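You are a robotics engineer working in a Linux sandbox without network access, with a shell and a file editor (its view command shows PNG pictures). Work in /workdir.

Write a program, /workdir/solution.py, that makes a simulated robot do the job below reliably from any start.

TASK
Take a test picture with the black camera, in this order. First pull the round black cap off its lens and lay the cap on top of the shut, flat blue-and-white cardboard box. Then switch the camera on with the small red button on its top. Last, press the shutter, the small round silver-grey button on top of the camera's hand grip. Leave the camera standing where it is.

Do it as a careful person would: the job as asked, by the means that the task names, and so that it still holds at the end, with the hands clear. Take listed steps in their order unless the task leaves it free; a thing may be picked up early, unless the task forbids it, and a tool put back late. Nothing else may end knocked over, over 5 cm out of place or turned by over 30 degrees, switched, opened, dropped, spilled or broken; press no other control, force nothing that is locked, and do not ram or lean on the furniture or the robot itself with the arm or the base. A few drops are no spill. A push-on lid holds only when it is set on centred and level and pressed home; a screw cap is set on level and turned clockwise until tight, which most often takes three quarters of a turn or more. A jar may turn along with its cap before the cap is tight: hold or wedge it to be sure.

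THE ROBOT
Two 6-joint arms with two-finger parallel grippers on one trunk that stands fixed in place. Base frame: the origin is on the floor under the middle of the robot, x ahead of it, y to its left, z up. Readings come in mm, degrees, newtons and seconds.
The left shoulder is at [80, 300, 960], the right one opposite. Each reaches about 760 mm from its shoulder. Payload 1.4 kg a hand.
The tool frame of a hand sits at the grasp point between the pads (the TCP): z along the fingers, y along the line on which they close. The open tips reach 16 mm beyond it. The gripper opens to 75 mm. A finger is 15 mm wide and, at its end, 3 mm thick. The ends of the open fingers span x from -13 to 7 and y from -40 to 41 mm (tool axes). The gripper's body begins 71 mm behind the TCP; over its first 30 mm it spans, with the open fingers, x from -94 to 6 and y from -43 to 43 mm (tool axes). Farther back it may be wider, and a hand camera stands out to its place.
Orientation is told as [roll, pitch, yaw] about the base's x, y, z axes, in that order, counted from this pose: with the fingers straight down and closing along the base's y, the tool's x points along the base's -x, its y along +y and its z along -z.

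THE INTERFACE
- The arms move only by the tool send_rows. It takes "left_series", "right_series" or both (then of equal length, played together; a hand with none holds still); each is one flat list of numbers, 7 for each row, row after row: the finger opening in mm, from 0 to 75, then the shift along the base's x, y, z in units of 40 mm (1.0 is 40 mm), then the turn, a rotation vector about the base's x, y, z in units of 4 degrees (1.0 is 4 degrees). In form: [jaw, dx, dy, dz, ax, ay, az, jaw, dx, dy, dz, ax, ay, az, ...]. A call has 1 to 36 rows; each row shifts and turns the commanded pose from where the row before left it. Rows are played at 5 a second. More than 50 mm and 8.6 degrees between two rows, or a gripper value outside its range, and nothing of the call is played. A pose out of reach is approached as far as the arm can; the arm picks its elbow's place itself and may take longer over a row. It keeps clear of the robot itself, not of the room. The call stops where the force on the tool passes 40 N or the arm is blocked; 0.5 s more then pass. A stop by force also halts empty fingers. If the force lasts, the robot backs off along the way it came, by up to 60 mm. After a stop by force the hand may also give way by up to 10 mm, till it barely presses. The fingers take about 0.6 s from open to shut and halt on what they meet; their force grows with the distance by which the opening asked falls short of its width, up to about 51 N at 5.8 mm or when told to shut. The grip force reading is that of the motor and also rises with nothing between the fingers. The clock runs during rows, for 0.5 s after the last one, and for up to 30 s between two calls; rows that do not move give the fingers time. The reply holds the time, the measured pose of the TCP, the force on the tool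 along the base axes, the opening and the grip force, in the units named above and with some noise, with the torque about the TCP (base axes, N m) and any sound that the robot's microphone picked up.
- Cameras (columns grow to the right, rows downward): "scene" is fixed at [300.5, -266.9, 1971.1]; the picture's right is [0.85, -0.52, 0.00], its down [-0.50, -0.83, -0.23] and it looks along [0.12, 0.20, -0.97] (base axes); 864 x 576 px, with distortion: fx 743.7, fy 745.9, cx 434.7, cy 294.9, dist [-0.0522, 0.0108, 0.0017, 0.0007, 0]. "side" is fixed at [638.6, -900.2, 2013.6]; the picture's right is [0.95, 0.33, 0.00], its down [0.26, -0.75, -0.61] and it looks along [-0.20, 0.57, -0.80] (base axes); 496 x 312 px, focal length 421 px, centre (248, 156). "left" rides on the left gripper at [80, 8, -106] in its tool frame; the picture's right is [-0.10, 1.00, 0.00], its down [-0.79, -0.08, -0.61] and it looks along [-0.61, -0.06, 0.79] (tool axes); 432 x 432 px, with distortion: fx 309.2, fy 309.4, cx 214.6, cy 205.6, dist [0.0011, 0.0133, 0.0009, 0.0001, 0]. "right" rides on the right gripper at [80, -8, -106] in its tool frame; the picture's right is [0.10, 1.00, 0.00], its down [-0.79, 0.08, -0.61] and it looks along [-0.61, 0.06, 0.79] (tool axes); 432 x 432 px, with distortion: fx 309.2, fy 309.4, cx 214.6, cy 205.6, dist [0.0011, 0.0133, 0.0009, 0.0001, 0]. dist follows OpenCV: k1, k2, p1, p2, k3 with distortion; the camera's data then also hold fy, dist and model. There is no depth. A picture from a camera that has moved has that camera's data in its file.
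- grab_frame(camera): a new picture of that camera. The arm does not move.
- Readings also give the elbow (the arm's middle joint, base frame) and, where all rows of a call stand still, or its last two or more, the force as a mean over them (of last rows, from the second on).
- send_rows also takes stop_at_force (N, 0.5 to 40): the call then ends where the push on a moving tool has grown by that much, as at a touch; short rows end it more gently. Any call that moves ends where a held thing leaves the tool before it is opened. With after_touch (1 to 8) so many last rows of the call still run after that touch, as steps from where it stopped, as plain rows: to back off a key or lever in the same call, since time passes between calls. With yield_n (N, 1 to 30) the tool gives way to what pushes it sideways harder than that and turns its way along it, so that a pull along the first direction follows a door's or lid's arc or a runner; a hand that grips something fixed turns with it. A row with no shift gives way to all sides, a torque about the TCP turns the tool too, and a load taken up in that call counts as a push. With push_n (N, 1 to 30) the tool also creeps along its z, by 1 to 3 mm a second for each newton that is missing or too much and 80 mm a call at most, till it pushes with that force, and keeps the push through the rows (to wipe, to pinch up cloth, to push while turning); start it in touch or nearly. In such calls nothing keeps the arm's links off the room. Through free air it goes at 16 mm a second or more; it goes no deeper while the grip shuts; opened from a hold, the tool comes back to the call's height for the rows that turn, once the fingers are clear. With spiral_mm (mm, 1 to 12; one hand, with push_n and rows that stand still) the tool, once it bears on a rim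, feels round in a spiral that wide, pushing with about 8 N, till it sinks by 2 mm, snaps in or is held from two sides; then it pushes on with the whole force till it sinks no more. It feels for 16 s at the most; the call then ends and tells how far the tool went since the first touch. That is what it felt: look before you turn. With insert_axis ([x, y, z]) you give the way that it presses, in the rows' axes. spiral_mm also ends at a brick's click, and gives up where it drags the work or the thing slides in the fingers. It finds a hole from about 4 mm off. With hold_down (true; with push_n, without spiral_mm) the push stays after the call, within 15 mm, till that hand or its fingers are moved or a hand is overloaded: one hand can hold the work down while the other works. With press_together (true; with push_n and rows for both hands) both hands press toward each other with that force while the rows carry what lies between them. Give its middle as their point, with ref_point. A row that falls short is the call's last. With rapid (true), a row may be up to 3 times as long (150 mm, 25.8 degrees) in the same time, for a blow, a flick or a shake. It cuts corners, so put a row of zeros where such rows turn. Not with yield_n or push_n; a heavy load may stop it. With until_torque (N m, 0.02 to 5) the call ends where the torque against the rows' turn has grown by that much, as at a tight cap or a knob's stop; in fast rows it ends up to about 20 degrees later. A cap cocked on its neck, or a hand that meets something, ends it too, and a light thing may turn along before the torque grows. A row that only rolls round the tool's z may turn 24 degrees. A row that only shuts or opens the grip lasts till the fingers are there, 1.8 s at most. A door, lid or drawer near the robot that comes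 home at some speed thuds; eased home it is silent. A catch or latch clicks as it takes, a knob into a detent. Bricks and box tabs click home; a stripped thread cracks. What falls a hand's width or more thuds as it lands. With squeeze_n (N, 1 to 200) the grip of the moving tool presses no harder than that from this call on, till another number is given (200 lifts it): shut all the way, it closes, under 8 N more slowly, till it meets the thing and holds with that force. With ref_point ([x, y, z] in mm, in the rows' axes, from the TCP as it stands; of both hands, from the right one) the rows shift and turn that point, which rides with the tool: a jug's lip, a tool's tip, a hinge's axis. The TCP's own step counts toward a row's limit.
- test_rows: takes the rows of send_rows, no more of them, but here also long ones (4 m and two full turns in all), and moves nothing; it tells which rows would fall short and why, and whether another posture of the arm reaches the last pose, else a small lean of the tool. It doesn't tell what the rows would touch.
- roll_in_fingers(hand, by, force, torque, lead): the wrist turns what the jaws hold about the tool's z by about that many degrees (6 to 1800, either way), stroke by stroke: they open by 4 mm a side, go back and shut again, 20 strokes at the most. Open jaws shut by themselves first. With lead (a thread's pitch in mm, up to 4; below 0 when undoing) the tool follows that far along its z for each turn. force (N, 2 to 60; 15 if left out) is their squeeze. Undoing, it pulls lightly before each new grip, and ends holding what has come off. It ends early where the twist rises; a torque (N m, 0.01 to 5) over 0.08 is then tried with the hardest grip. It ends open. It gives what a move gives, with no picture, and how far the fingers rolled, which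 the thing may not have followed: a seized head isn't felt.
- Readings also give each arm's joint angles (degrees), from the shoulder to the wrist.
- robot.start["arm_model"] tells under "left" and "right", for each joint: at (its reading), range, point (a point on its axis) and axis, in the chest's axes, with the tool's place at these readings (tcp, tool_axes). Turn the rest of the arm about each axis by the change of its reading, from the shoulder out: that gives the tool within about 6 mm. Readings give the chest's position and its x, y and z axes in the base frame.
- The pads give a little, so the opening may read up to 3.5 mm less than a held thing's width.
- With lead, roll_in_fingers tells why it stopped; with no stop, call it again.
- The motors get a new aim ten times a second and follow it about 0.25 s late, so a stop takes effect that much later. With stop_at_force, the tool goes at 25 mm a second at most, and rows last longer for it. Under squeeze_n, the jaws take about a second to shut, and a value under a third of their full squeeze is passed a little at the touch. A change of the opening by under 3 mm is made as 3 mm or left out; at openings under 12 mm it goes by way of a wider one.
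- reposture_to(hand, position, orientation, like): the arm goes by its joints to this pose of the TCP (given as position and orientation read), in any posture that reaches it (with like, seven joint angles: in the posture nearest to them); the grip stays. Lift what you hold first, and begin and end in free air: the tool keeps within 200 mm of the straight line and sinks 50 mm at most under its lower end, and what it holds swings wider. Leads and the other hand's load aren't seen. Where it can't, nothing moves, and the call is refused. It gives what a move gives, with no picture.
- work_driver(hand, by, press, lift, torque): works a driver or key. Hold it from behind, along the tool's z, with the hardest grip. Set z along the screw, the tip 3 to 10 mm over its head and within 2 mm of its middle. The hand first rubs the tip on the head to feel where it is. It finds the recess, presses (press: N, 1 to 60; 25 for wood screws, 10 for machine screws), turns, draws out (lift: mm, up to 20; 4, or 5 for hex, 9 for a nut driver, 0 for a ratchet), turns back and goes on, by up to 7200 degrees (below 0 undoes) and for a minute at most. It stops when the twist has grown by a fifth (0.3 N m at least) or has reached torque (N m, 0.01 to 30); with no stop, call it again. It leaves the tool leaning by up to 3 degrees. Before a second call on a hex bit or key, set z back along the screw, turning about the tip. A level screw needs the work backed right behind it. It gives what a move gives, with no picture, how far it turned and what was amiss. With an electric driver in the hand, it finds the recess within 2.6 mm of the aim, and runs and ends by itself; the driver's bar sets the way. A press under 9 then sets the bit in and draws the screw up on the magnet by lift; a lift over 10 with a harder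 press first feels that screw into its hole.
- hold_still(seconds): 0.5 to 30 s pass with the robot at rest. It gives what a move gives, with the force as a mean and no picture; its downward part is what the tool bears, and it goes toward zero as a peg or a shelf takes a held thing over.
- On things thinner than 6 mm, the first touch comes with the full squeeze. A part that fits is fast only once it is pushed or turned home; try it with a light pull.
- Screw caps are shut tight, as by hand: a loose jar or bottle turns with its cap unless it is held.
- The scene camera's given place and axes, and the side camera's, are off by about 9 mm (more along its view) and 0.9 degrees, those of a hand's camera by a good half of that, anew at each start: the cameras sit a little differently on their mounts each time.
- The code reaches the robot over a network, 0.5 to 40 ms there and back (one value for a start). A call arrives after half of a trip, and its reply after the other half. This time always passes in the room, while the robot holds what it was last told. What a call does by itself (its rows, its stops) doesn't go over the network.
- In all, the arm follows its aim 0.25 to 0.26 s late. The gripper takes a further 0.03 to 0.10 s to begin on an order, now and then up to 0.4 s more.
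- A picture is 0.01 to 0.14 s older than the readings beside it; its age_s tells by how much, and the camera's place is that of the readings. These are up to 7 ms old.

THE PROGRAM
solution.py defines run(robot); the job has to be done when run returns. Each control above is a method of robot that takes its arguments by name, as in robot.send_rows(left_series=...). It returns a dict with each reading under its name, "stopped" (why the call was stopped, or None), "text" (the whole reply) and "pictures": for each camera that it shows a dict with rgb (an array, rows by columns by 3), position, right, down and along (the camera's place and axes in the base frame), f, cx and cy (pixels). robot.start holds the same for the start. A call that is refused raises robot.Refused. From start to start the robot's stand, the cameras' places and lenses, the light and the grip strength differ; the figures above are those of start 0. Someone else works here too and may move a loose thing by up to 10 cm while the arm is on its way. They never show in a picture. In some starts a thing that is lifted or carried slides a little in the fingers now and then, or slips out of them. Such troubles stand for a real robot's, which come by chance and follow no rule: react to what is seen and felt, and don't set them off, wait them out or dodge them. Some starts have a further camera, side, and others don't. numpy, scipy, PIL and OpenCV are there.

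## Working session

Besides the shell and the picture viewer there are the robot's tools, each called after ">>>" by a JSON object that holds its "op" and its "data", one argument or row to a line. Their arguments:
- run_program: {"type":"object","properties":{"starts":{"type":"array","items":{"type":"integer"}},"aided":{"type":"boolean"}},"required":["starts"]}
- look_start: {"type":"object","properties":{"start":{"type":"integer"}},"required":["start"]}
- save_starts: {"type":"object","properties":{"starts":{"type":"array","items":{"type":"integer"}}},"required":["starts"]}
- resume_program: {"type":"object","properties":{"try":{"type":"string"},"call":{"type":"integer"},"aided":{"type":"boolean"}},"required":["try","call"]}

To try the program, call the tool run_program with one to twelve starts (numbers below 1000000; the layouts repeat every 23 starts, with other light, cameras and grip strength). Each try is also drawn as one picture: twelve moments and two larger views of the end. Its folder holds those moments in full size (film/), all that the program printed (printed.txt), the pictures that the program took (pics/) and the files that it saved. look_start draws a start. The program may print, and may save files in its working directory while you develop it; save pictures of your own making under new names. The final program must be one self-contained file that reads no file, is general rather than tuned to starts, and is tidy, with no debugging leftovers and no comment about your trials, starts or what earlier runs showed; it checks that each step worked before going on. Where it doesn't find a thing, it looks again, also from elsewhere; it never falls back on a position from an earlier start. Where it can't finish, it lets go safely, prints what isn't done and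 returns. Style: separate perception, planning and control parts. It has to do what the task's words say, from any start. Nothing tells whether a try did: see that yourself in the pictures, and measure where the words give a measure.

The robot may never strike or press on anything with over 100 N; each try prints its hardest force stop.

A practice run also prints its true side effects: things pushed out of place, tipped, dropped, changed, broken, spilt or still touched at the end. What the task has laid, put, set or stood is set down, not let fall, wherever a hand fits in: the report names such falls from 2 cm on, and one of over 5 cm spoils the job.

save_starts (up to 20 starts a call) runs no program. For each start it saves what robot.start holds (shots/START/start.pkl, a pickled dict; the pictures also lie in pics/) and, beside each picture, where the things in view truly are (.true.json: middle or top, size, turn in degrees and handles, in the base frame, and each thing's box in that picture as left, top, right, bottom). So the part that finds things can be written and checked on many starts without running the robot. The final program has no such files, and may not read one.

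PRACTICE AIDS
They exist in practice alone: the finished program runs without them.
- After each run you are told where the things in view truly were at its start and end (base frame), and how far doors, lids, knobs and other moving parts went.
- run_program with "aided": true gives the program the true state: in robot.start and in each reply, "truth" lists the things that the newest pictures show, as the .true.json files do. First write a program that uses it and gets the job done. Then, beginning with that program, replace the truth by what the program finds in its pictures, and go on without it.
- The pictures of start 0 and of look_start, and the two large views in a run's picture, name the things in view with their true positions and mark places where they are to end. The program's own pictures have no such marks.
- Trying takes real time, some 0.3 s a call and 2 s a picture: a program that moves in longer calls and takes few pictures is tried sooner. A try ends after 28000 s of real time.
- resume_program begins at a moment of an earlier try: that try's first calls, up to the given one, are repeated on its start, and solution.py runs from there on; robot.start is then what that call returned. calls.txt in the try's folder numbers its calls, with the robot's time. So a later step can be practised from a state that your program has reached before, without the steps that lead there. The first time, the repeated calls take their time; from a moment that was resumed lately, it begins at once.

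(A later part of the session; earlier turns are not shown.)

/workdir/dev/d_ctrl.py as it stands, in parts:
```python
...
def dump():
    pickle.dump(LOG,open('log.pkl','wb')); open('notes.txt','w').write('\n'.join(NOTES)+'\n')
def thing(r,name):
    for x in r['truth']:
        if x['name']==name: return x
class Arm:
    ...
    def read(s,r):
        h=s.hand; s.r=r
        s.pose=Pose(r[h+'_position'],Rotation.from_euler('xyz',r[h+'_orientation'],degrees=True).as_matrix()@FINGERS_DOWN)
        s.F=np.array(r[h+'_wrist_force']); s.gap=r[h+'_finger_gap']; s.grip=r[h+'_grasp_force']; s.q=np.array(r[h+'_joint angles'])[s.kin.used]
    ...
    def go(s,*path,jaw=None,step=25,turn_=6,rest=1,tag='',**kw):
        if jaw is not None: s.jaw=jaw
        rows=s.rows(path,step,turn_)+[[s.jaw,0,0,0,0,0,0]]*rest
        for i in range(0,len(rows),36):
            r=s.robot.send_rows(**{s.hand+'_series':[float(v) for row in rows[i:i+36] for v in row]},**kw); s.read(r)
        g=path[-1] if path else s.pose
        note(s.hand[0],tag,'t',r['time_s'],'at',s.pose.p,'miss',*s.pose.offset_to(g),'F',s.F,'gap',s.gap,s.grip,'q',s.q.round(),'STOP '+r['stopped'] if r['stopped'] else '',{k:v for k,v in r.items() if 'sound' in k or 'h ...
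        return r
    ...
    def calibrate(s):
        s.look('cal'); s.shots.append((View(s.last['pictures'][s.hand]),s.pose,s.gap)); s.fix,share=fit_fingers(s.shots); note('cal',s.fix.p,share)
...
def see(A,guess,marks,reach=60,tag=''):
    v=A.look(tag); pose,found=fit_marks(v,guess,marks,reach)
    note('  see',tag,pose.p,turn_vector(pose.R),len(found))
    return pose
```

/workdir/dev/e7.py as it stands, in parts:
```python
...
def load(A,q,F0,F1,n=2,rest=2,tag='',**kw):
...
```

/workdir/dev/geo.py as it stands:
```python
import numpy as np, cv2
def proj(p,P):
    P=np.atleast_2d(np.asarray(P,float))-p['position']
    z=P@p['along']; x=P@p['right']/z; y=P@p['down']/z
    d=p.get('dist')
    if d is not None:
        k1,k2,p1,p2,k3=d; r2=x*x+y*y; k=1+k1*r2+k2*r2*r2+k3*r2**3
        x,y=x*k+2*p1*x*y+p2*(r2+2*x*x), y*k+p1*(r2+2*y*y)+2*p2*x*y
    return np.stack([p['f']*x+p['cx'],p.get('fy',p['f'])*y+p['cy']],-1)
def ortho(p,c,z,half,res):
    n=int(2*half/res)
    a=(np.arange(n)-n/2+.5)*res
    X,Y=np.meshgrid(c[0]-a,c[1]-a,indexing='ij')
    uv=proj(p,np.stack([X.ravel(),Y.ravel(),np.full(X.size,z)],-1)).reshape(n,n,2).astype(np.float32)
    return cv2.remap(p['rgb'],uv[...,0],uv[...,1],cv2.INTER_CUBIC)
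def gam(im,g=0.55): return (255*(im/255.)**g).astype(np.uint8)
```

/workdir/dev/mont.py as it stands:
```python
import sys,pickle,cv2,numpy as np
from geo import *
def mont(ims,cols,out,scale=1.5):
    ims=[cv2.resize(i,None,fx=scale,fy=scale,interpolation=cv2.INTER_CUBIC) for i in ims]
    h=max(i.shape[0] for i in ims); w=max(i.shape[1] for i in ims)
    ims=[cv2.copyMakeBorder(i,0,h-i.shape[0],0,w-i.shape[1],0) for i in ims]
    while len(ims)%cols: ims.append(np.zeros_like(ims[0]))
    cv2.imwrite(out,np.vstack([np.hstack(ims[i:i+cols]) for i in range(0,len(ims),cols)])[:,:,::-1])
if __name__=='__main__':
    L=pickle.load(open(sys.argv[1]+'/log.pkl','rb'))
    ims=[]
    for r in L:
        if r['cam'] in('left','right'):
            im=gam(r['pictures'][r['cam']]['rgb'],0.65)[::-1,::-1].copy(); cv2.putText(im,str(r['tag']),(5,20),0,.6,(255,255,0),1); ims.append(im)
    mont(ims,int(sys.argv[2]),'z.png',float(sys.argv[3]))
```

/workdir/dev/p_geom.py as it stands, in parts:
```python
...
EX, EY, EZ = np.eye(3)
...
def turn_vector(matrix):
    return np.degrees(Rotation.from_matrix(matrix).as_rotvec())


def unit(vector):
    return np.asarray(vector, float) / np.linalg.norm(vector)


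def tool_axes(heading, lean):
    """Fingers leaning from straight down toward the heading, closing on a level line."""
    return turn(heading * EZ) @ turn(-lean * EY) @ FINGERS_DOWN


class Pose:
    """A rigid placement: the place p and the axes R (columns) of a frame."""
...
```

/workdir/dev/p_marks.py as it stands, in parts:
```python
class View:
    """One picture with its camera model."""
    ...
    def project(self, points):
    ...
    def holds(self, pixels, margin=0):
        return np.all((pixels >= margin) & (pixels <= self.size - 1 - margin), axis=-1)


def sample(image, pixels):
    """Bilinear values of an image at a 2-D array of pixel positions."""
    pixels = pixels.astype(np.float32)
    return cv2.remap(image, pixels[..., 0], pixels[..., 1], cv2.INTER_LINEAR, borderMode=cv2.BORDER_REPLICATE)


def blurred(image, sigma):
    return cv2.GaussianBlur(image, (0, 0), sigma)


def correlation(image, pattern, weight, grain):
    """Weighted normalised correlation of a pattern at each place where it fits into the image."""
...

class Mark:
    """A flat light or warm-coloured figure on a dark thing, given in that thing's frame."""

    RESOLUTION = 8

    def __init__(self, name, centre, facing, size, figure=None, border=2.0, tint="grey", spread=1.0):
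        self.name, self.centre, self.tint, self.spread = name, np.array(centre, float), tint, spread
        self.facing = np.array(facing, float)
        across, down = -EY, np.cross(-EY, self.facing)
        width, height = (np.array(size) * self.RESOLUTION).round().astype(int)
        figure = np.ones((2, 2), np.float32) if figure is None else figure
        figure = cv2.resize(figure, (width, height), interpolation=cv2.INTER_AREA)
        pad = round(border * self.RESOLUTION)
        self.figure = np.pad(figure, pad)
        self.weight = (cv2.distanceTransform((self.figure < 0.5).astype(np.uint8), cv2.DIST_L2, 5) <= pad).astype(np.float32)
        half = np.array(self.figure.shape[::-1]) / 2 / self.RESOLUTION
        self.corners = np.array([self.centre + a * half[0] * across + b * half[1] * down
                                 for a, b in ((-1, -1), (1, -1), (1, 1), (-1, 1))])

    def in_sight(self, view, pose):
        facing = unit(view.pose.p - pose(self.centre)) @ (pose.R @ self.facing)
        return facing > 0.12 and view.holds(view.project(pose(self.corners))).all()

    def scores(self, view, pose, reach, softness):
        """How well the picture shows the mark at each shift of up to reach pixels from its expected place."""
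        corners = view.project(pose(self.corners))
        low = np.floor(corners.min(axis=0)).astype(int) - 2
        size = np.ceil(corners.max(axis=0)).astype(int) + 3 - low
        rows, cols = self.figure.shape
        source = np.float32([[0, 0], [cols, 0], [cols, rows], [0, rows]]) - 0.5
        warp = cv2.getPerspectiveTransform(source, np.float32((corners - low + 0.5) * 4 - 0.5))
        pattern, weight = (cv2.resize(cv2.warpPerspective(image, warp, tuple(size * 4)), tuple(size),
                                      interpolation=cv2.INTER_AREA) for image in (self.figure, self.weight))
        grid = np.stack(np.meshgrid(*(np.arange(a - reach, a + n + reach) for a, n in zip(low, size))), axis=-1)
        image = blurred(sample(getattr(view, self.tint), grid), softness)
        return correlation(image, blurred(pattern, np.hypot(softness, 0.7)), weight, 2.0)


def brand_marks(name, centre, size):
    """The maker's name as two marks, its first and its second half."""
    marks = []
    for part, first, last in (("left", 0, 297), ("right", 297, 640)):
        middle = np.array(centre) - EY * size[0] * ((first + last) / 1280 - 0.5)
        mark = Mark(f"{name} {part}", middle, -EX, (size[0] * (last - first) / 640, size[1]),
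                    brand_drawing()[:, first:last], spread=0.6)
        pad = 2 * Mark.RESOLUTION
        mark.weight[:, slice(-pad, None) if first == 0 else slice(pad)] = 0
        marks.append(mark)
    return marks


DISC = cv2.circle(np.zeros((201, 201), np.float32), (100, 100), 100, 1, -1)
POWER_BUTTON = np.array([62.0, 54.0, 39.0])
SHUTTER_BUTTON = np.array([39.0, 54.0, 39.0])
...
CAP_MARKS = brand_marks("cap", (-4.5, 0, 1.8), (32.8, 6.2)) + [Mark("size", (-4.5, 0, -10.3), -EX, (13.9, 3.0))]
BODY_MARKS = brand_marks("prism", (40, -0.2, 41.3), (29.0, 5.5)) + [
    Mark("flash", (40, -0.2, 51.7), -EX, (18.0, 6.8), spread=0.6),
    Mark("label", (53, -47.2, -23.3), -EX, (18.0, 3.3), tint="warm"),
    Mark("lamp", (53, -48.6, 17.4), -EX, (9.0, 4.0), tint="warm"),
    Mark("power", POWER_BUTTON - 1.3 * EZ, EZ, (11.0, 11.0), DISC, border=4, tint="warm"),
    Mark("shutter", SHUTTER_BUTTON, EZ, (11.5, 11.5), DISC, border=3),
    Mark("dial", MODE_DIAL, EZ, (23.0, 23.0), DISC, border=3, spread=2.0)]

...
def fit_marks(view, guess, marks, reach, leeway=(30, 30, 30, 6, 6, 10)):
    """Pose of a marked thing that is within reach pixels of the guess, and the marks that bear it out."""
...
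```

View /workdir/dev/z.png

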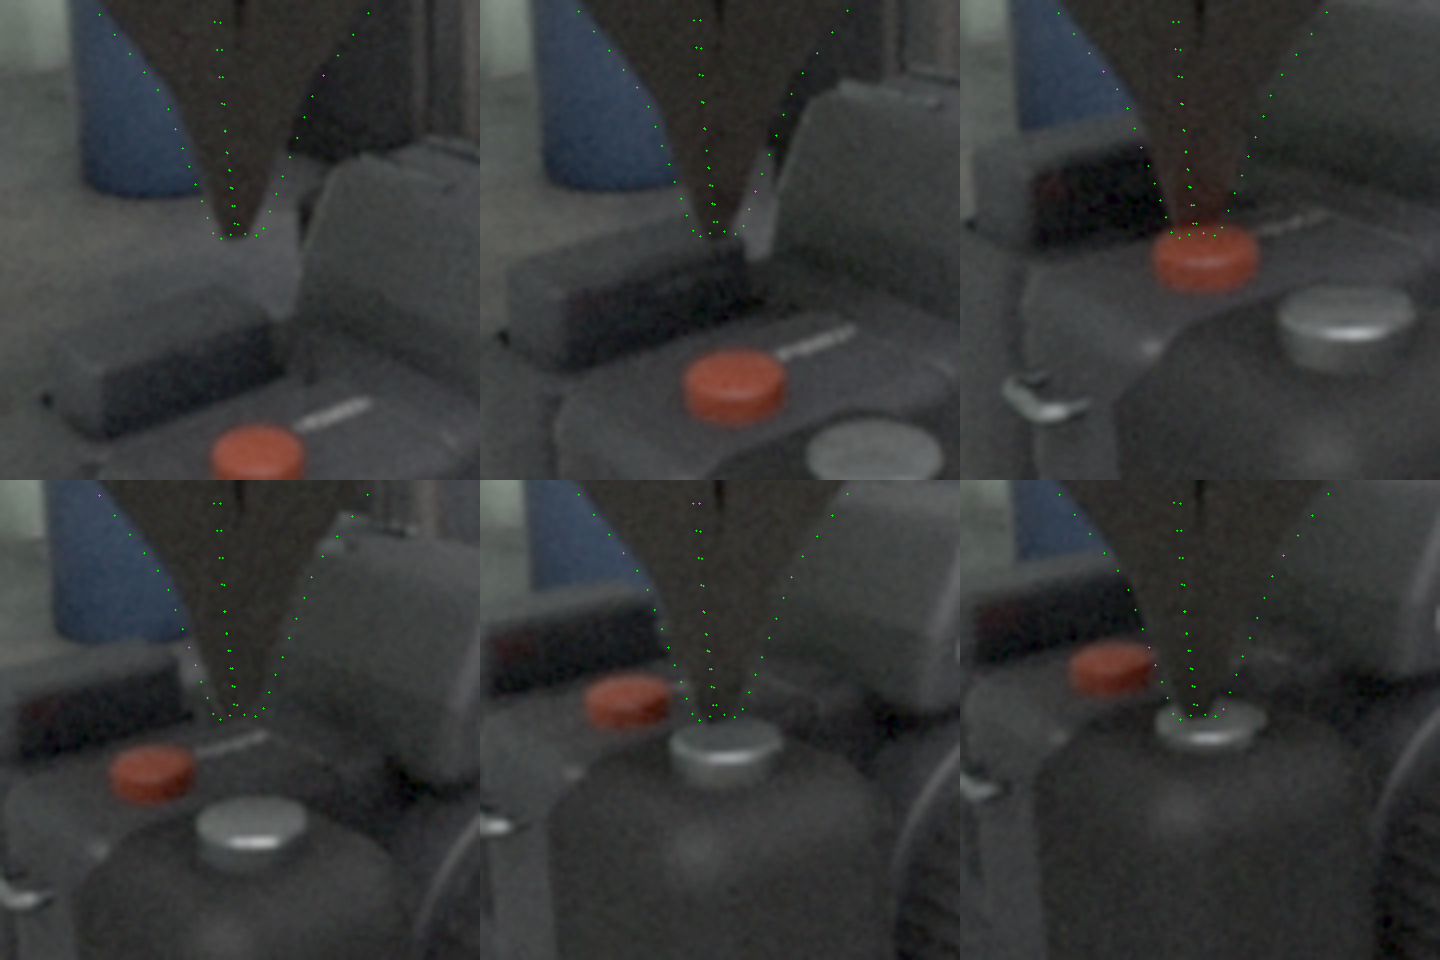

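```bash
cd /workdir; grep '  see' runs/009_start2/notes.txt | sed -n '1,5p;14,19p;27,28p'; cd dev; cat > v2.py <<'EOF'
exec(open('p_geom.py').read()); exec(open('p_marks.py').read()); exec(open('p_fing.py').read())
import pickle,sys
from mont import mont
from geo import gam
np.set_printoptions(precision=2,suppress=True,linewidth=200)
L=pickle.load(open(sys.argv[1]+'/log.pkl','rb'))
H=[r for r in L if r['cam']=='left']
ims=[]
pose=Pose([439,-20,944])
for i in map(int,sys.argv[2].split(',')):
    r=H[i]; v=View(r['pictures']['left'],Pose(*r['fix'])); tool=Pose(*r['tool'])
    pose,found=fit_marks(v,pose,CAP_MARKS+BODY_MARKS,30)
    print(i,pose(POWER_BUTTON),turn_vector(pose.R),[(m.name,(px-v.project(pose(m.centre))).round(1).tolist(),round(float(s),2)) for m,px,s in found])
    s=2
    im=cv2.resize(gam(r['pictures']['left']['rgb'],0.6),None,fx=s,fy=s,interpolation=cv2.INTER_CUBIC)
    for m,px,sc in found:
        cv2.polylines(im,[((v.project(pose(m.corners))+.5)*s).round().astype(np.int32)],True,(0,255,0),1)
    ims.append(im[::-1,::-1])
mont(ims,2,'z.png',0.8)
EOF
python3 v2.py ../runs/009_start2 1,2,4,28
```

```text
  see far [438.7 -20.3 945. ] [-1.7 -2.9 -2. ] 8
  see mid [439.6 -21.3 942.2] [-1.7 -2.9 -2.4] 5
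  see near [438.9 -21.6 942.1] [-1.8 -3.3 -2.7] 5
  see near [438.7 -21.2 942.4] [-1.7 -3.3 -2.6] 5
  see p [438.3 -21.1 942. ] [-1.7 -3.2 -2.7] 5
  see up [440.  -22.1 942.5] [-1.9 -2.8 -2.1] 5
  see mid [437.7 -20.4 944.7] [-1.8 -3.2 -1.6] 8
  see near [437.4 -19.9 945.1] [-1.9 -3.2 -1.5] 8
  see near [436.8 -19.7 945. ] [-1.7 -3.2 -1.5] 7
  see p [436.3 -19.7 944.7] [-1.6 -3.  -1.6] 7
  see p [436.1 -19.9 944.5] [-1.6 -2.9 -1.6] 8
  see up [440.1 -21.7 944.1] [-2.  -2.9 -2. ] 5
1 [500.63  32.65 985.42] [-1.76 -2.81 -2.03] [('cap left', [-0.1, -0.1], 0.93), ('cap right', [0.2, 0.0], 0.97), ('size', [-0.2, -0.2], 0.94), ('prism left', [0.1, 0.1], 0.94), ('prism right', [0.2, -0.0], 0.97), ('flash', [0.0, 0.1], 0.99), ('lamp', [-0.4, 0.0], 0.92), ('power', [-0.8, 0.7], 0.91)]
2 [501.8   31.37 982.72] [-1.75 -2.91 -2.37] [('prism left', [-0.2, -0.3], 0.93), ('prism right', [0.2, -0.1], 0.96), ('flash', [0.0, 0.2], 0.98), ('lamp', [-0.1, 0.1], 0.96), ('power', [-0.0, 0.2], 0.88)]
4 [500.82  31.14 983.3 ] [-1.71 -3.26 -2.6 ] [('prism left', [-0.5, -0.2], 0.93), ('prism right', [0.1, -0.2], 0.97), ('flash', [0.2, 0.2], 0.95), ('lamp', [-0.1, 0.1], 0.96), ('power', [0.1, 0.4], 0.76)]
28 [502.14  34.93 987.71] [-1.69 -2.99 -1.71] [('cap left', [-0.1, -0.1], 0.93), ('cap right', [0.1, -0.0], 0.97), ('size', [-0.1, -0.2], 0.92), ('prism left', [0.1, 0.1], 0.96), ('prism right', [0.2, -0.0], 0.97), ('flash', [0.1, 0.1], 0.98), ('lamp', [-0.4, 0.0], 0.91), ('power', [-0.7, 0.6], 0.9), ('shutter', [-1.3, -0.8], 0.91)]
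```

View /workdir/dev/z.png

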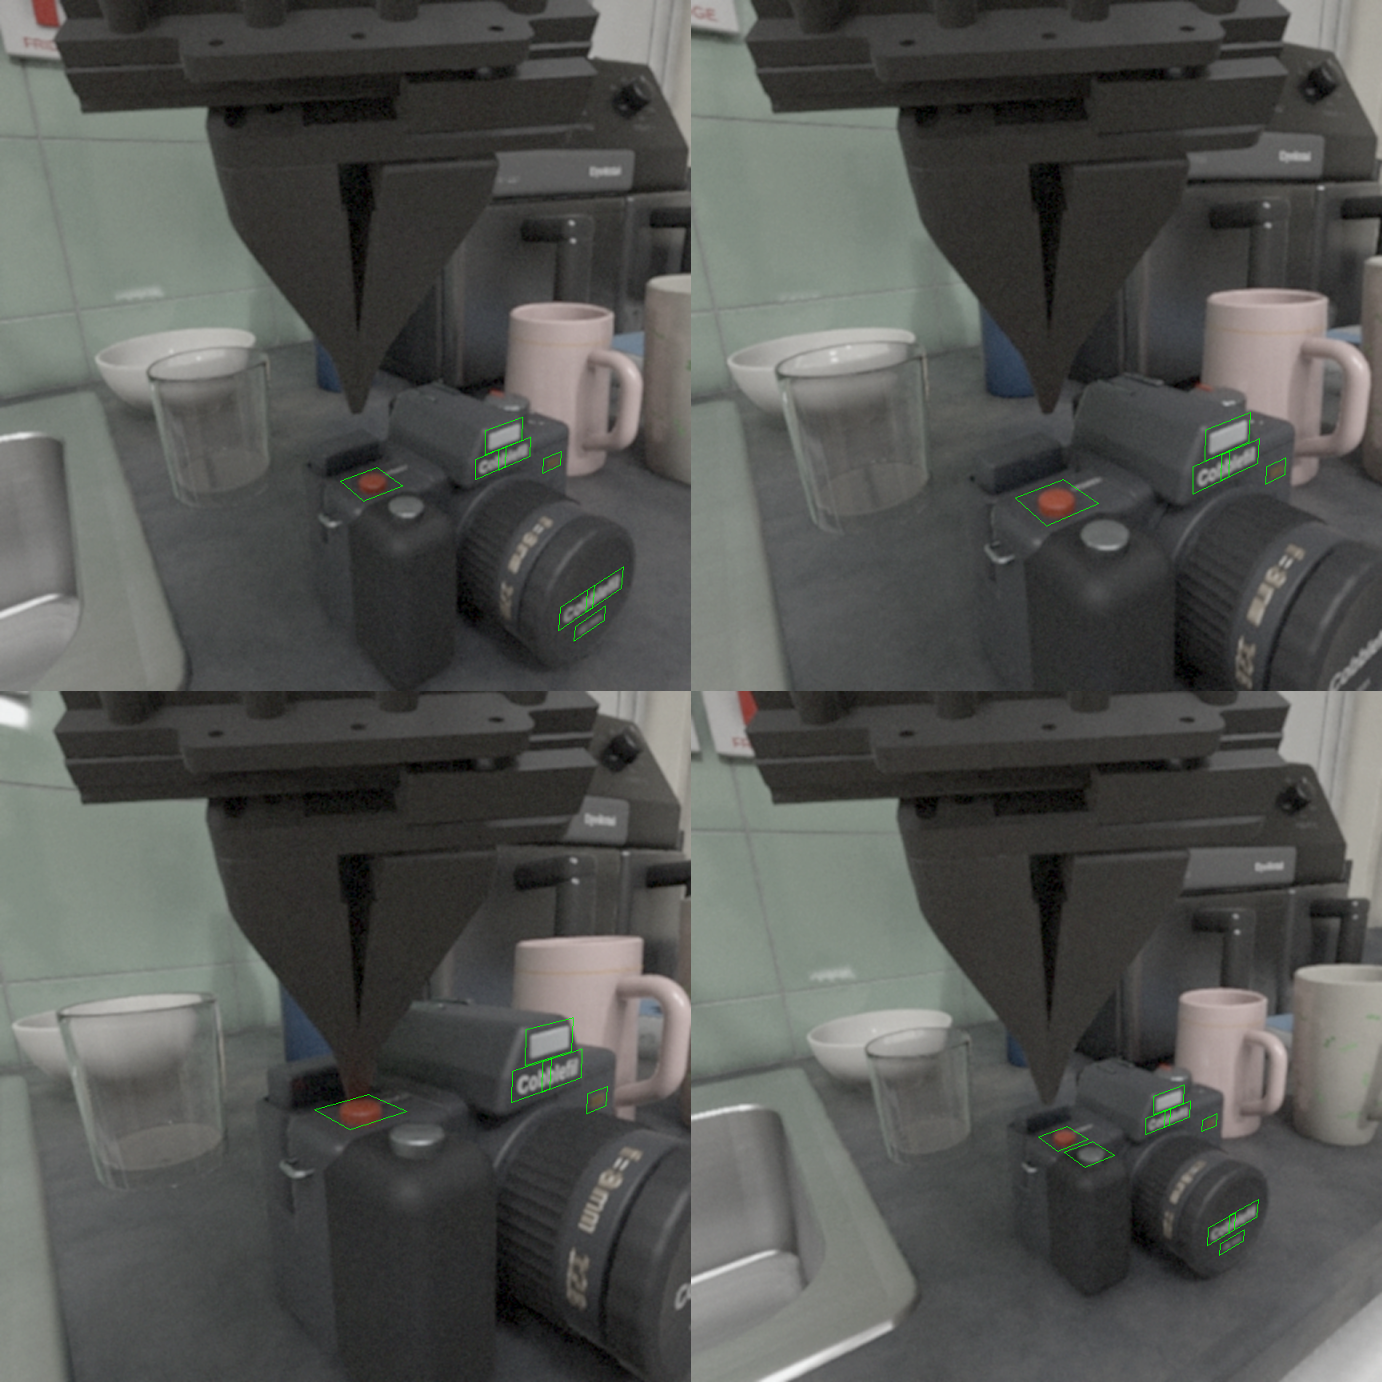

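```bash
cd /workdir/dev; cat > e8.py <<'EOF'
TIP=np.array([5.5,0,15.7])
def run(robot):
  try: run2(robot)
  finally: dump()
def run2(robot):
    cam=Pose(thing(robot.start,'lens cap')['centre']); M=CAP_MARKS+BODY_MARKS
    for hand,sg,plan in(('left',1,[(-75,40,(50,60,75)),(-60,40,(60,20,75)),(-45,30,(60,20,80)),(-28,38,(62,54,55)),(-28,38,(30,60,90)),(-15,40,(50,10,85)),(0,40,(40,0,90)),(0,30,(0,0,110)),(-10,60,(-20,10,60)),(-40,60,(0,50,60)),(-20,20,(-10,30,130))]),
                        ('right',-1,[(0,30,(0,-20,130)),(20,35,(50,-10,95)),(35,40,(60,-20,110)),(10,45,(60,20,80)),(0,55,(-10,0,60)),(0,70,(-50,0,20)),(0,70,(-25,0,10)),(0,50,(-40,0,110))])):
        A=Arm(robot,hand)
        A.go(Pose([290,sg*300,1000],tool_axes(0,0)),Pose([330,sg*250,1090],tool_axes(0,45)),rest=3); A.calibrate()
        cl=cam
        for h,l,p in plan:
            R=tool_axes(h,l); A.go(cl@Pose(np.array(p)-R@TIP,R),rest=3); cl=see(A,cl,M,tag='v'); A.last['pose']=(cl.p,cl.R)
        A.go(Pose([330,sg*280,1090],tool_axes(0,30)))
EOF
cat p_geom.py p_marks.py p_fing.py p_kin.py d_ctrl.py e8.py > ../solution.py
```

```text
(no output)
```

>>> {"op": "run_program", "data": {
  "starts": [0,6,2],
  "aided": true
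}}

```text
start 0: the program ran to its end; ended at 56 s after 44 calls; force stops 0; side effects: none; picture: runs/010_start0/film.png
truly, at the start (base frame, mm): lens focus ring middle [407.0, 38.0, 937.0], turned to 0.0 degrees (shut 0.0, open 90.0); camera box middle [494.0, -364.0, 918.0], turned -104.0 degrees; camera power button middle [447.0, 92.0, 973.0], slid to -0.0 (shut 0.0, open 2.0); shutter button middle [424.0, 92.0, 973.0], slid to -0.0 (shut 0.0, open 2.0); washer power button middle [327.0, -326.0, 768.0], slid to -0.0 (shut 0.0, open 2.0); start button middle [327.0, -289.0, 756.0], slid to -0.0 (shut 0.0, open 2.0); rinse button middle [327.0, -246.0, 754.0], slid to -0.0 (shut 0.0, open 2.0); program dial middle [319.0, -411.0, 771.0], turned to 0.0 degrees (shut 0.0, open 324.0); soak button middle [327.0, -209.0, 754.0], slid to -0.0 (shut 0.0, open 2.0); hot button middle [327.0, -172.0, 754.0], slid to -0.0 (shut 0.0, open 2.0); latte mug middle [421.0, -157.0, 964.0], turned 166.0 degrees; camera box lid middle [494.0, -364.0, 939.0], turned to -0.0 degrees (shut 0.0, open 150.0); lens cap middle [385.0, 38.0, 937.0], turned -90.0 degrees; camera battery middle [474.0, 89.0, 962.0], turned -90.0 degrees; tea mug middle [491.0, -102.0, 954.0], turned 167.0 degrees; camera middle [451.0, 40.0, 948.0], turned -90.0 degrees
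truly, at the end (base frame, mm): lens focus ring middle [407.0, 38.0, 937.0], turned to 0.0 degrees (shut 0.0, open 90.0); camera box middle [494.0, -364.0, 918.0], turned -104.0 degrees; camera power button middle [447.0, 92.0, 973.0], slid to -0.0 (shut 0.0, open 2.0); shutter button middle [424.0, 92.0, 973.0], slid to -0.0 (shut 0.0, open 2.0); latte mug middle [421.0, -157.0, 964.0], turned 166.0 degrees; camera box lid middle [494.0, -364.0, 939.0], turned to -0.0 degrees (shut 0.0, open 150.0); camera battery middle [475.0, 89.0, 962.0], turned -90.0 degrees; tea mug middle [491.0, -102.0, 954.0], turned 167.0 degrees; lens cap middle [386.0, 39.0, 937.0], turned -90.0 degrees; camera middle [451.0, 40.0, 948.0], turned -90.0 degrees; mode dial middle [462.0, -4.0, 978.0], turned to 0.0 degrees (shut 0.0, open 200.0); fryer timer dial middle [656.0, -304.0, 1192.0], turned to 0.0 degrees (shut 0.0, open 300.0); program dial middle [319.0, -411.0, 771.0], turned to 0.0 degrees (shut 0.0, open 324.0); left heat dial middle [662.0, -196.0, 1192.0], turned to 0.0 degrees (shut 0.0, open 300.0); hot button middle [327.0, -172.0, 754.0], slid to -0.0 (shut 0.0, open 2.0); right heat dial middle [651.0, -412.0, 1192.0], turned to 0.0 degrees (shut 0.0, open 300.0)
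truly, parts that move: lens focus ring turns from 0 (shut) to 90 (open) degrees: 0 at the start, 0 to 0 on the way, 0 at the end; camera power button slides from 0 (shut) to 2 (open) mm: -0 at the start, -0 to -0 on the way, -0 at the end; shutter button slides from 0 (shut) to 2 (open) mm: -0 at the start, -0 to -0 on the way, -0 at the end; washer power button slides from 0 (shut) to 2 (open) mm: -0 at the start, -0 to -0 on the way, -0 at the end; start button slides from 0 (shut) to 2 (open) mm: -0 at the start, -0 to -0 on the way, -0 at the end; rinse button slides from 0 (shut) to 2 (open) mm: -0 at the start, -0 to -0 on the way, -0 at the end; program dial turns from 0 (shut) to 324 (open) degrees: 0 at the start, 0 to 0 on the way, 0 at the end; soak button slides from 0 (shut) to 2 (open) mm: -0 at the start, -0 to -0 on the way, -0 at the end

start 6: the program ran to its end; ended at 56 s after 44 calls; force stops 0; side effects: none; picture: runs/010_start6/film.png
truly, at the start (base frame, mm): lens focus ring middle [407.0, 38.0, 937.0], turned to 0.0 degrees (shut 0.0, open 90.0); camera box middle [494.0, -364.0, 918.0], turned -104.0 degrees; camera power button middle [447.0, 92.0, 973.0], slid to -0.0 (shut 0.0, open 2.0); shutter button middle [424.0, 92.0, 973.0], slid to -0.0 (shut 0.0, open 2.0); washer power button middle [327.0, -326.0, 768.0], slid to -0.0 (shut 0.0, open 2.0); start button middle [327.0, -289.0, 756.0], slid to -0.0 (shut 0.0, open 2.0); rinse button middle [327.0, -246.0, 754.0], slid to -0.0 (shut 0.0, open 2.0); program dial middle [319.0, -411.0, 771.0], turned to 0.0 degrees (shut 0.0, open 324.0); soak button middle [327.0, -209.0, 754.0], slid to -0.0 (shut 0.0, open 2.0); hot button middle [327.0, -172.0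, 754.0], slid to -0.0 (shut 0.0, open 2.0); camera box lid middle [494.0, -364.0, 939.0], turned to -0.0 degrees (shut 0.0, open 150.0); latte mug middle [421.0, -157.0, 964.0], turned 166.0 degrees; lens cap middle [385.0, 38.0, 937.0], turned -90.0 degrees; camera battery middle [474.0, 89.0, 962.0], turned -90.0 degrees; tea mug middle [491.0, -102.0, 954.0], turned 167.0 degrees; camera middle [451.0, 40.0, 948.0], turned -90.0 degrees
truly, at the end (base frame, mm): lens focus ring middle [407.0, 38.0, 937.0], turned to 0.0 degrees (shut 0.0, open 90.0); camera box middle [494.0, -364.0, 918.0], turned -104.0 degrees; camera power button middle [447.0, 92.0, 973.0], slid to -0.0 (shut 0.0, open 2.0); shutter button middle [424.0, 92.0, 973.0], slid to -0.0 (shut 0.0, open 2.0); latte mug middle [421.0, -157.0, 964.0], turned 166.0 degrees; camera box lid middle [494.0, -364.0, 939.0], turned to -0.0 degrees (shut 0.0, open 150.0); camera battery middle [474.0, 89.0, 962.0], turned -90.0 degrees; tea mug middle [491.0, -102.0, 954.0], turned 167.0 degrees; lens cap middle [385.0, 38.0, 937.0], turned -90.0 degrees; camera middle [451.0, 40.0, 948.0], turned -90.0 degrees; mode dial middle [462.0, -4.0, 978.0], turned to 0.0 degrees (shut 0.0, open 200.0); program dial middle [319.0, -411.0, 771.0], turned to 0.0 degrees (shut 0.0, open 324.0); fryer timer dial middle [656.0, -304.0, 1192.0], turned to 0.0 degrees (shut 0.0, open 300.0); left heat dial middle [662.0, -196.0, 1192.0], turned to 0.0 degrees (shut 0.0, open 300.0); left fryer drawer middle [678.0, -241.0, 992.0], slid to 0.0 (shut 0.0, open 200.0); right heat dial middle [651.0, -412.0, 1192.0], turned to 0.0 degrees (shut 0.0, open 300.0)
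truly, parts that move: lens focus ring turns from 0 (shut) to 90 (open) degrees: 0 at the start, 0 to 0 on the way, 0 at the end; camera power button slides from 0 (shut) to 2 (open) mm: -0 at the start, -0 to -0 on the way, -0 at the end; shutter button slides from 0 (shut) to 2 (open) mm: -0 at the start, -0 to -0 on the way, -0 at the end; washer power button slides from 0 (shut) to 2 (open) mm: -0 at the start, -0 to -0 on the way, -0 at the end; start button slides from 0 (shut) to 2 (open) mm: -0 at the start, -0 to -0 on the way, -0 at the end; rinse button slides from 0 (shut) to 2 (open) mm: -0 at the start, -0 to -0 on the way, -0 at the end; program dial turns from 0 (shut) to 324 (open) degrees: 0 at the start, 0 to 0 on the way, 0 at the end; soak button slides from 0 (shut) to 2 (open) mm: -0 at the start, -0 to -0 on the way, -0 at the end

start 2: the program ran to its end; ended at 57 s after 44 calls; force stops 0; side effects: none; picture: runs/010_start2/film.png
truly, at the start (base frame, mm): lens focus ring middle [457.0, -12.0, 937.0], turned to 0.0 degrees (shut 0.0, open 90.0); camera box middle [544.0, -414.0, 918.0], turned -104.0 degrees; camera power button middle [497.0, 42.0, 973.0], slid to -0.0 (shut 0.0, open 2.0); shutter button middle [474.0, 42.0, 973.0], slid to -0.0 (shut 0.0, open 2.0); rinse button middle [377.0, -296.0, 754.0], slid to -0.0 (shut 0.0, open 2.0); start button middle [377.0, -339.0, 756.0], slid to -0.0 (shut 0.0, open 2.0); soak button middle [377.0, -259.0, 754.0], slid to -0.0 (shut 0.0, open 2.0); hot button middle [377.0, -222.0, 754.0], slid to -0.0 (shut 0.0, open 2.0); program dial middle [369.0, -461.0, 771.0], turned to 0.0 degrees (shut 0.0, open 324.0); latte mug middle [471.0, -207.0, 964.0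], turned 166.0 degrees; camera box lid middle [544.0, -414.0, 939.0], turned to -0.0 degrees (shut 0.0, open 150.0); tea mug middle [541.0, -152.0, 954.0], turned 167.0 degrees; soap drawer middle [442.0, -46.0, 791.0], slid to 0.0 (shut 0.0, open 190.0); lens cap middle [435.0, -12.0, 937.0], turned -90.0 degrees; mode dial middle [512.0, -54.0, 978.0], turned to 0.0 degrees (shut 0.0, open 200.0); camera battery middle [524.0, 39.0, 962.0], turned -90.0 degrees
truly, at the end (base frame, mm): lens focus ring middle [457.0, -12.0, 937.0], turned to 0.0 degrees (shut 0.0, open 90.0); camera box middle [544.0, -414.0, 918.0], turned -104.0 degrees; camera power button middle [497.0, 42.0, 973.0], slid to -0.0 (shut 0.0, open 2.0); shutter button middle [474.0, 42.0, 973.0], slid to -0.0 (shut 0.0, open 2.0); latte mug middle [471.0, -207.0, 964.0], turned 166.0 degrees; tea mug middle [541.0, -152.0, 954.0], turned 167.0 degrees; camera box lid middle [544.0, -414.0, 939.0], turned to -0.0 degrees (shut 0.0, open 150.0); mode dial middle [512.0, -54.0, 978.0], turned to 0.0 degrees (shut 0.0, open 200.0); lens cap middle [435.0, -12.0, 937.0], turned -90.0 degrees; camera battery middle [524.0, 39.0, 962.0], turned -90.0 degrees; camera middle [501.0, -10.0, 948.0], turned -90.0 degrees; program dial middle [369.0, -461.0, 771.0], turned to 0.0 degrees (shut 0.0, open 324.0); left heat dial middle [712.0, -246.0, 1192.0], turned to 0.0 degrees (shut 0.0, open 300.0); soap drawer middle [442.0, -46.0, 791.0], slid to 0.0 (shut 0.0, open 190.0); fryer timer dial middle [706.0, -354.0, 1192.0], turned to 0.0 degrees (shut 0.0, open 300.0); left fryer drawer middle [728.0, -291.0, 992.0], slid to 0.0 (shut 0.0, open 200.0)
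truly, parts that move: lens focus ring turns from 0 (shut) to 90 (open) degrees: 0 at the start, 0 to 0 on the way, 0 at the end; camera power button slides from 0 (shut) to 2 (open) mm: -0 at the start, -0 to -0 on the way, -0 at the end; shutter button slides from 0 (shut) to 2 (open) mm: -0 at the start, -0 to -0 on the way, -0 at the end; rinse button slides from 0 (shut) to 2 (open) mm: -0 at the start, -0 to -0 on the way, -0 at the end; start button slides from 0 (shut) to 2 (open) mm: -0 at the start, -0 to -0 on the way, -0 at the end; soak button slides from 0 (shut) to 2 (open) mm: -0 at the start, -0 to -0 on the way, -0 at the end; hot button slides from 0 (shut) to 2 (open) mm: -0 at the start, -0 to -0 on the way, -0 at the end; program dial turns from 0 (shut) to 324 (open) degrees: 0 at the start, 0 to 0 on the way, 0 at the end
```

```bash
cd /workdir/dev; grep -E 'see|cal|UNRE|STOP' ../runs/010_start0/notes.txt | cut -c1-100 | uniq | head -40; python3 mont.py ../runs/010_start0 6 0.7
```

```text
cal [4.2 1.1 4.2] 0.7383720930232558
  see v [385.  38. 937.] [0. 0. 0.] 0
  see v [384.4  37.5 932.1] [-0.8  2.4 -2.4] 4
  see v [384.1  40.2 933.8] [-1.8  2.3 -2.5] 5
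  see v [388.9  42.9 931.4] [-0.8  1.2 -2.9] 5
  see v [384.2  43.5 931.8] [-0.5  1.5 -2.7] 6
  see v [384.8  44.5 932.8] [-0.3  1.6 -2.4] 6
  see v [383.8  45.3 934. ] [ 0.1  1.5 -2. ] 7
  see v [381.5  45.3 934.2] [-0.1  2.2 -1.7] 8
  see v [387.1  43.6 928.8] [ 0.9  1.5 -1.4] 8
  see v [386.9  42.6 928.5] [ 0.1  1.5 -0.9] 8
UNREACHABLE [ 380.9   72.5 1075.4] 8 8 [35.2 17.9 64.2 74.5 93.7 11.3]
  see v [381.5  43.9 933.5] [-0.7  2.5 -2.1] 10
cal [ 0.6 -5.2 -8.2] 0.43023255813953487
UNREACHABLE [ 381.9   18.  1083.3] 11 11 [ 47.6  30.2  42.9  84.6 112.5  43. ]
  see v [382.3  31.4 936. ] [-1.1  1.5  1.9] 8
  see v [387.2  30.2 936.9] [-0.2  0.9  2.2] 7
  see v [388.8  32.1 936.4] [1.1 0.7 2.9] 5
  see v [390.2  31.2 934.5] [-0.5 -0.3  2.6] 5
  see v [388.5  33.2 933.1] [-2.3  0.8  1.2] 8
  see v [390.4  35.6 931.8] [-2.8  0.5  1. ] 8
  see v [392.8  34.1 931.8] [-2.9  0.4  0.6] 6
  see v [388.7  30.  933.4] [-2.3  1.3  0.9] 9
```

View /workdir/dev/z.png

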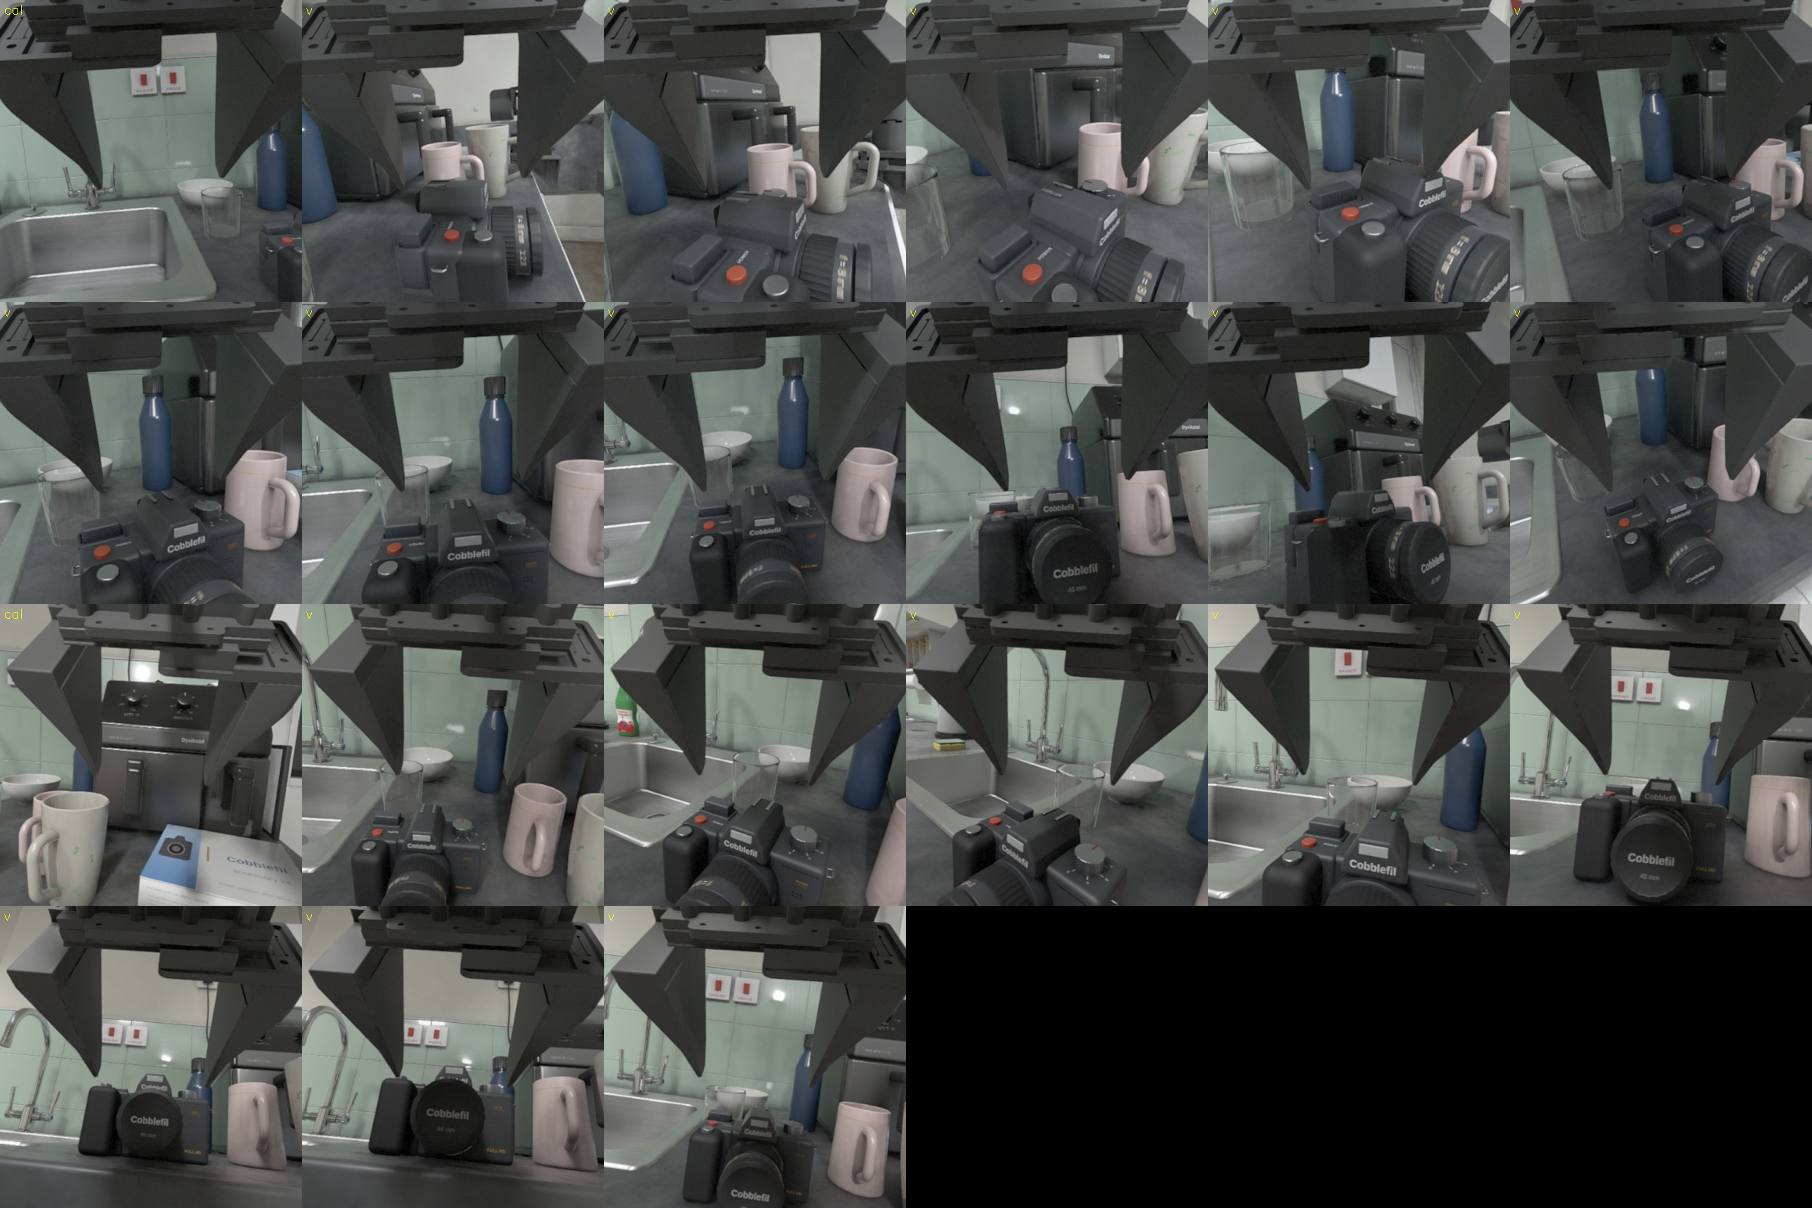

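```bash
cd /workdir/dev; cp p_marks.py p_marks_old.py; python3 - <<'EOF'
s=open('p_marks.py').read()
old=s[s.index('class Mark:'):s.index('def brand_marks')]
new='''class Mark:
    """A light or warm-coloured figure on a dark thing, given in that thing's frame.

    A raised one (a button) has a wall of some height under its face, with the given shade.
    """

    RESOLUTION = 8

    def __init__(self, name, centre, facing, size, figure=None, border=2.0, tint="grey", spread=1.0, wall=0.0, shade=1.0):
        self.name, self.centre, self.tint, self.spread = name, np.array(centre, float), tint, spread
        self.facing = np.array(facing, float)
        self.layers = [(depth, shade if depth else 1.0) for depth in np.linspace(0, wall, 1 + int(np.ceil(wall)))]
        across, down = -EY, np.cross(-EY, self.facing)
        width, height = (np.array(size) * self.RESOLUTION).round().astype(int)
        figure = np.ones((2, 2), np.float32) if figure is None else figure
        figure = cv2.resize(figure, (width, height), interpolation=cv2.INTER_AREA)
        pad = round(border * self.RESOLUTION)
        self.figure = np.pad(figure, pad)
        self.weight = (cv2.distanceTransform((self.figure < 0.5).astype(np.uint8), cv2.DIST_L2, 5) <= pad).astype(np.float32)
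        half = np.array(self.figure.shape[::-1]) / 2 / self.RESOLUTION
        self.corners = np.array([self.centre + a * half[0] * across + b * half[1] * down
                                 for a, b in ((-1, -1), (1, -1), (1, 1), (-1, 1))])

    def in_sight(self, view, pose):
        facing = unit(view.pose.p - pose(self.centre)) @ (pose.R @ self.facing)
        return facing > 0.12 and view.holds(view.project(pose(self.corners))).all()

    def scores(self, view, pose, reach, softness):
        """How well the picture shows the mark at each shift of up to reach pixels from its expected place."""
        corners = np.array([view.project(pose(self.corners - depth * self.facing)) for depth, _ in self.layers])
        low = np.floor(corners.min(axis=(0, 1))).astype(int) - 2
        size = np.ceil(corners.max(axis=(0, 1))).astype(int) + 3 - low
        rows, cols = self.figure.shape
        source = np.float32([[0, 0], [cols, 0], [cols, rows], [0, rows]]) - 0.5
        pattern = weight = np.float32(0)
        for layer, (_, shade) in zip(corners, self.layers):
            warp = cv2.getPerspectiveTransform(source, np.float32((layer - low + 0.5) * 4 - 0.5))
            pattern = np.maximum(pattern, shade * cv2.warpPerspective(self.figure, warp, tuple(size * 4)))
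            weight = np.maximum(weight, cv2.warpPerspective(self.weight, warp, tuple(size * 4)))
        pattern, weight = (cv2.resize(image, tuple(size), interpolation=cv2.INTER_AREA) for image in (pattern, weight))
        grid = np.stack(np.meshgrid(*(np.arange(a - reach, a + n + reach) for a, n in zip(low, size))), axis=-1)
        image = blurred(sample(getattr(view, self.tint), grid), softness)
        return correlation(image, blurred(pattern, np.hypot(softness, 0.7)), weight, 2.0)


'''
s=s.replace(old,new)
s=s.replace('''Mark("power", POWER_BUTTON - 1.3 * EZ, EZ, (11.0, 11.0), DISC, border=4, tint="warm"),''','''Mark("power", POWER_BUTTON, EZ, (11.0, 11.0), DISC, border=4, tint="warm", wall=3.0, shade=0.8),''')
s=s.replace('''Mark("shutter", SHUTTER_BUTTON, EZ, (11.5, 11.5), DISC, border=3),''','''Mark("shutter", SHUTTER_BUTTON, EZ, (11.5, 11.5), DISC, border=3, wall=3.0, shade=0.5),''')
s=s.replace('''DISC, border=3, spread=2.0)]''','''DISC, border=3, spread=2.0, wall=6.0, shade=0.6)]''')
open('p_marks.py','w').write(s)
EOF
cat > ba1.py <<'EOF'
exec(open('p_geom.py').read()); exec(open('p_marks.py').read())
import pickle,sys
from mont import mont
from geo import gam
np.set_printoptions(precision=2,suppress=True,linewidth=200)
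V=[]
for s in (0,6,2):
    for r in pickle.load(open(f'../runs/010_start{s}/log.pkl','rb')):
        if r['tag']=='v':
            v=View(r['pictures'][r['cam']],Pose(*r['fix'])); pose,found=fit_marks(v,Pose(*r['pose']),CAP_MARKS+BODY_MARKS,12)
            if len(found)>=4: V.append((v,pose,r))
print(len(V))
if __name__=='__main__':
  # rectified top views of the button area
  ims=[]
  for v,pose,r in V[:21]:
    if (v.pose.p-pose.p)[2]>100:
        a=np.arange(0,60,0.15); X,Y=np.meshgrid(85-a,75-a,indexing='ij')
        px=v.project(pose(np.stack([X,Y,0*X+39],-1))); im=gam(np.clip(sample(v.rgb,px),0,255),0.6)
        for c in (POWER_BUTTON,SHUTTER_BUTTON): cv2.circle(im,(int((75-c[1])/.15),int((85-c[0])/.15)),int(5.5/.15),(0,255,0),1)
        ims.append(im)
  mont(ims[:12],4,'z.png',1)
EOF
python3 ba1.py
```

```text
44
```

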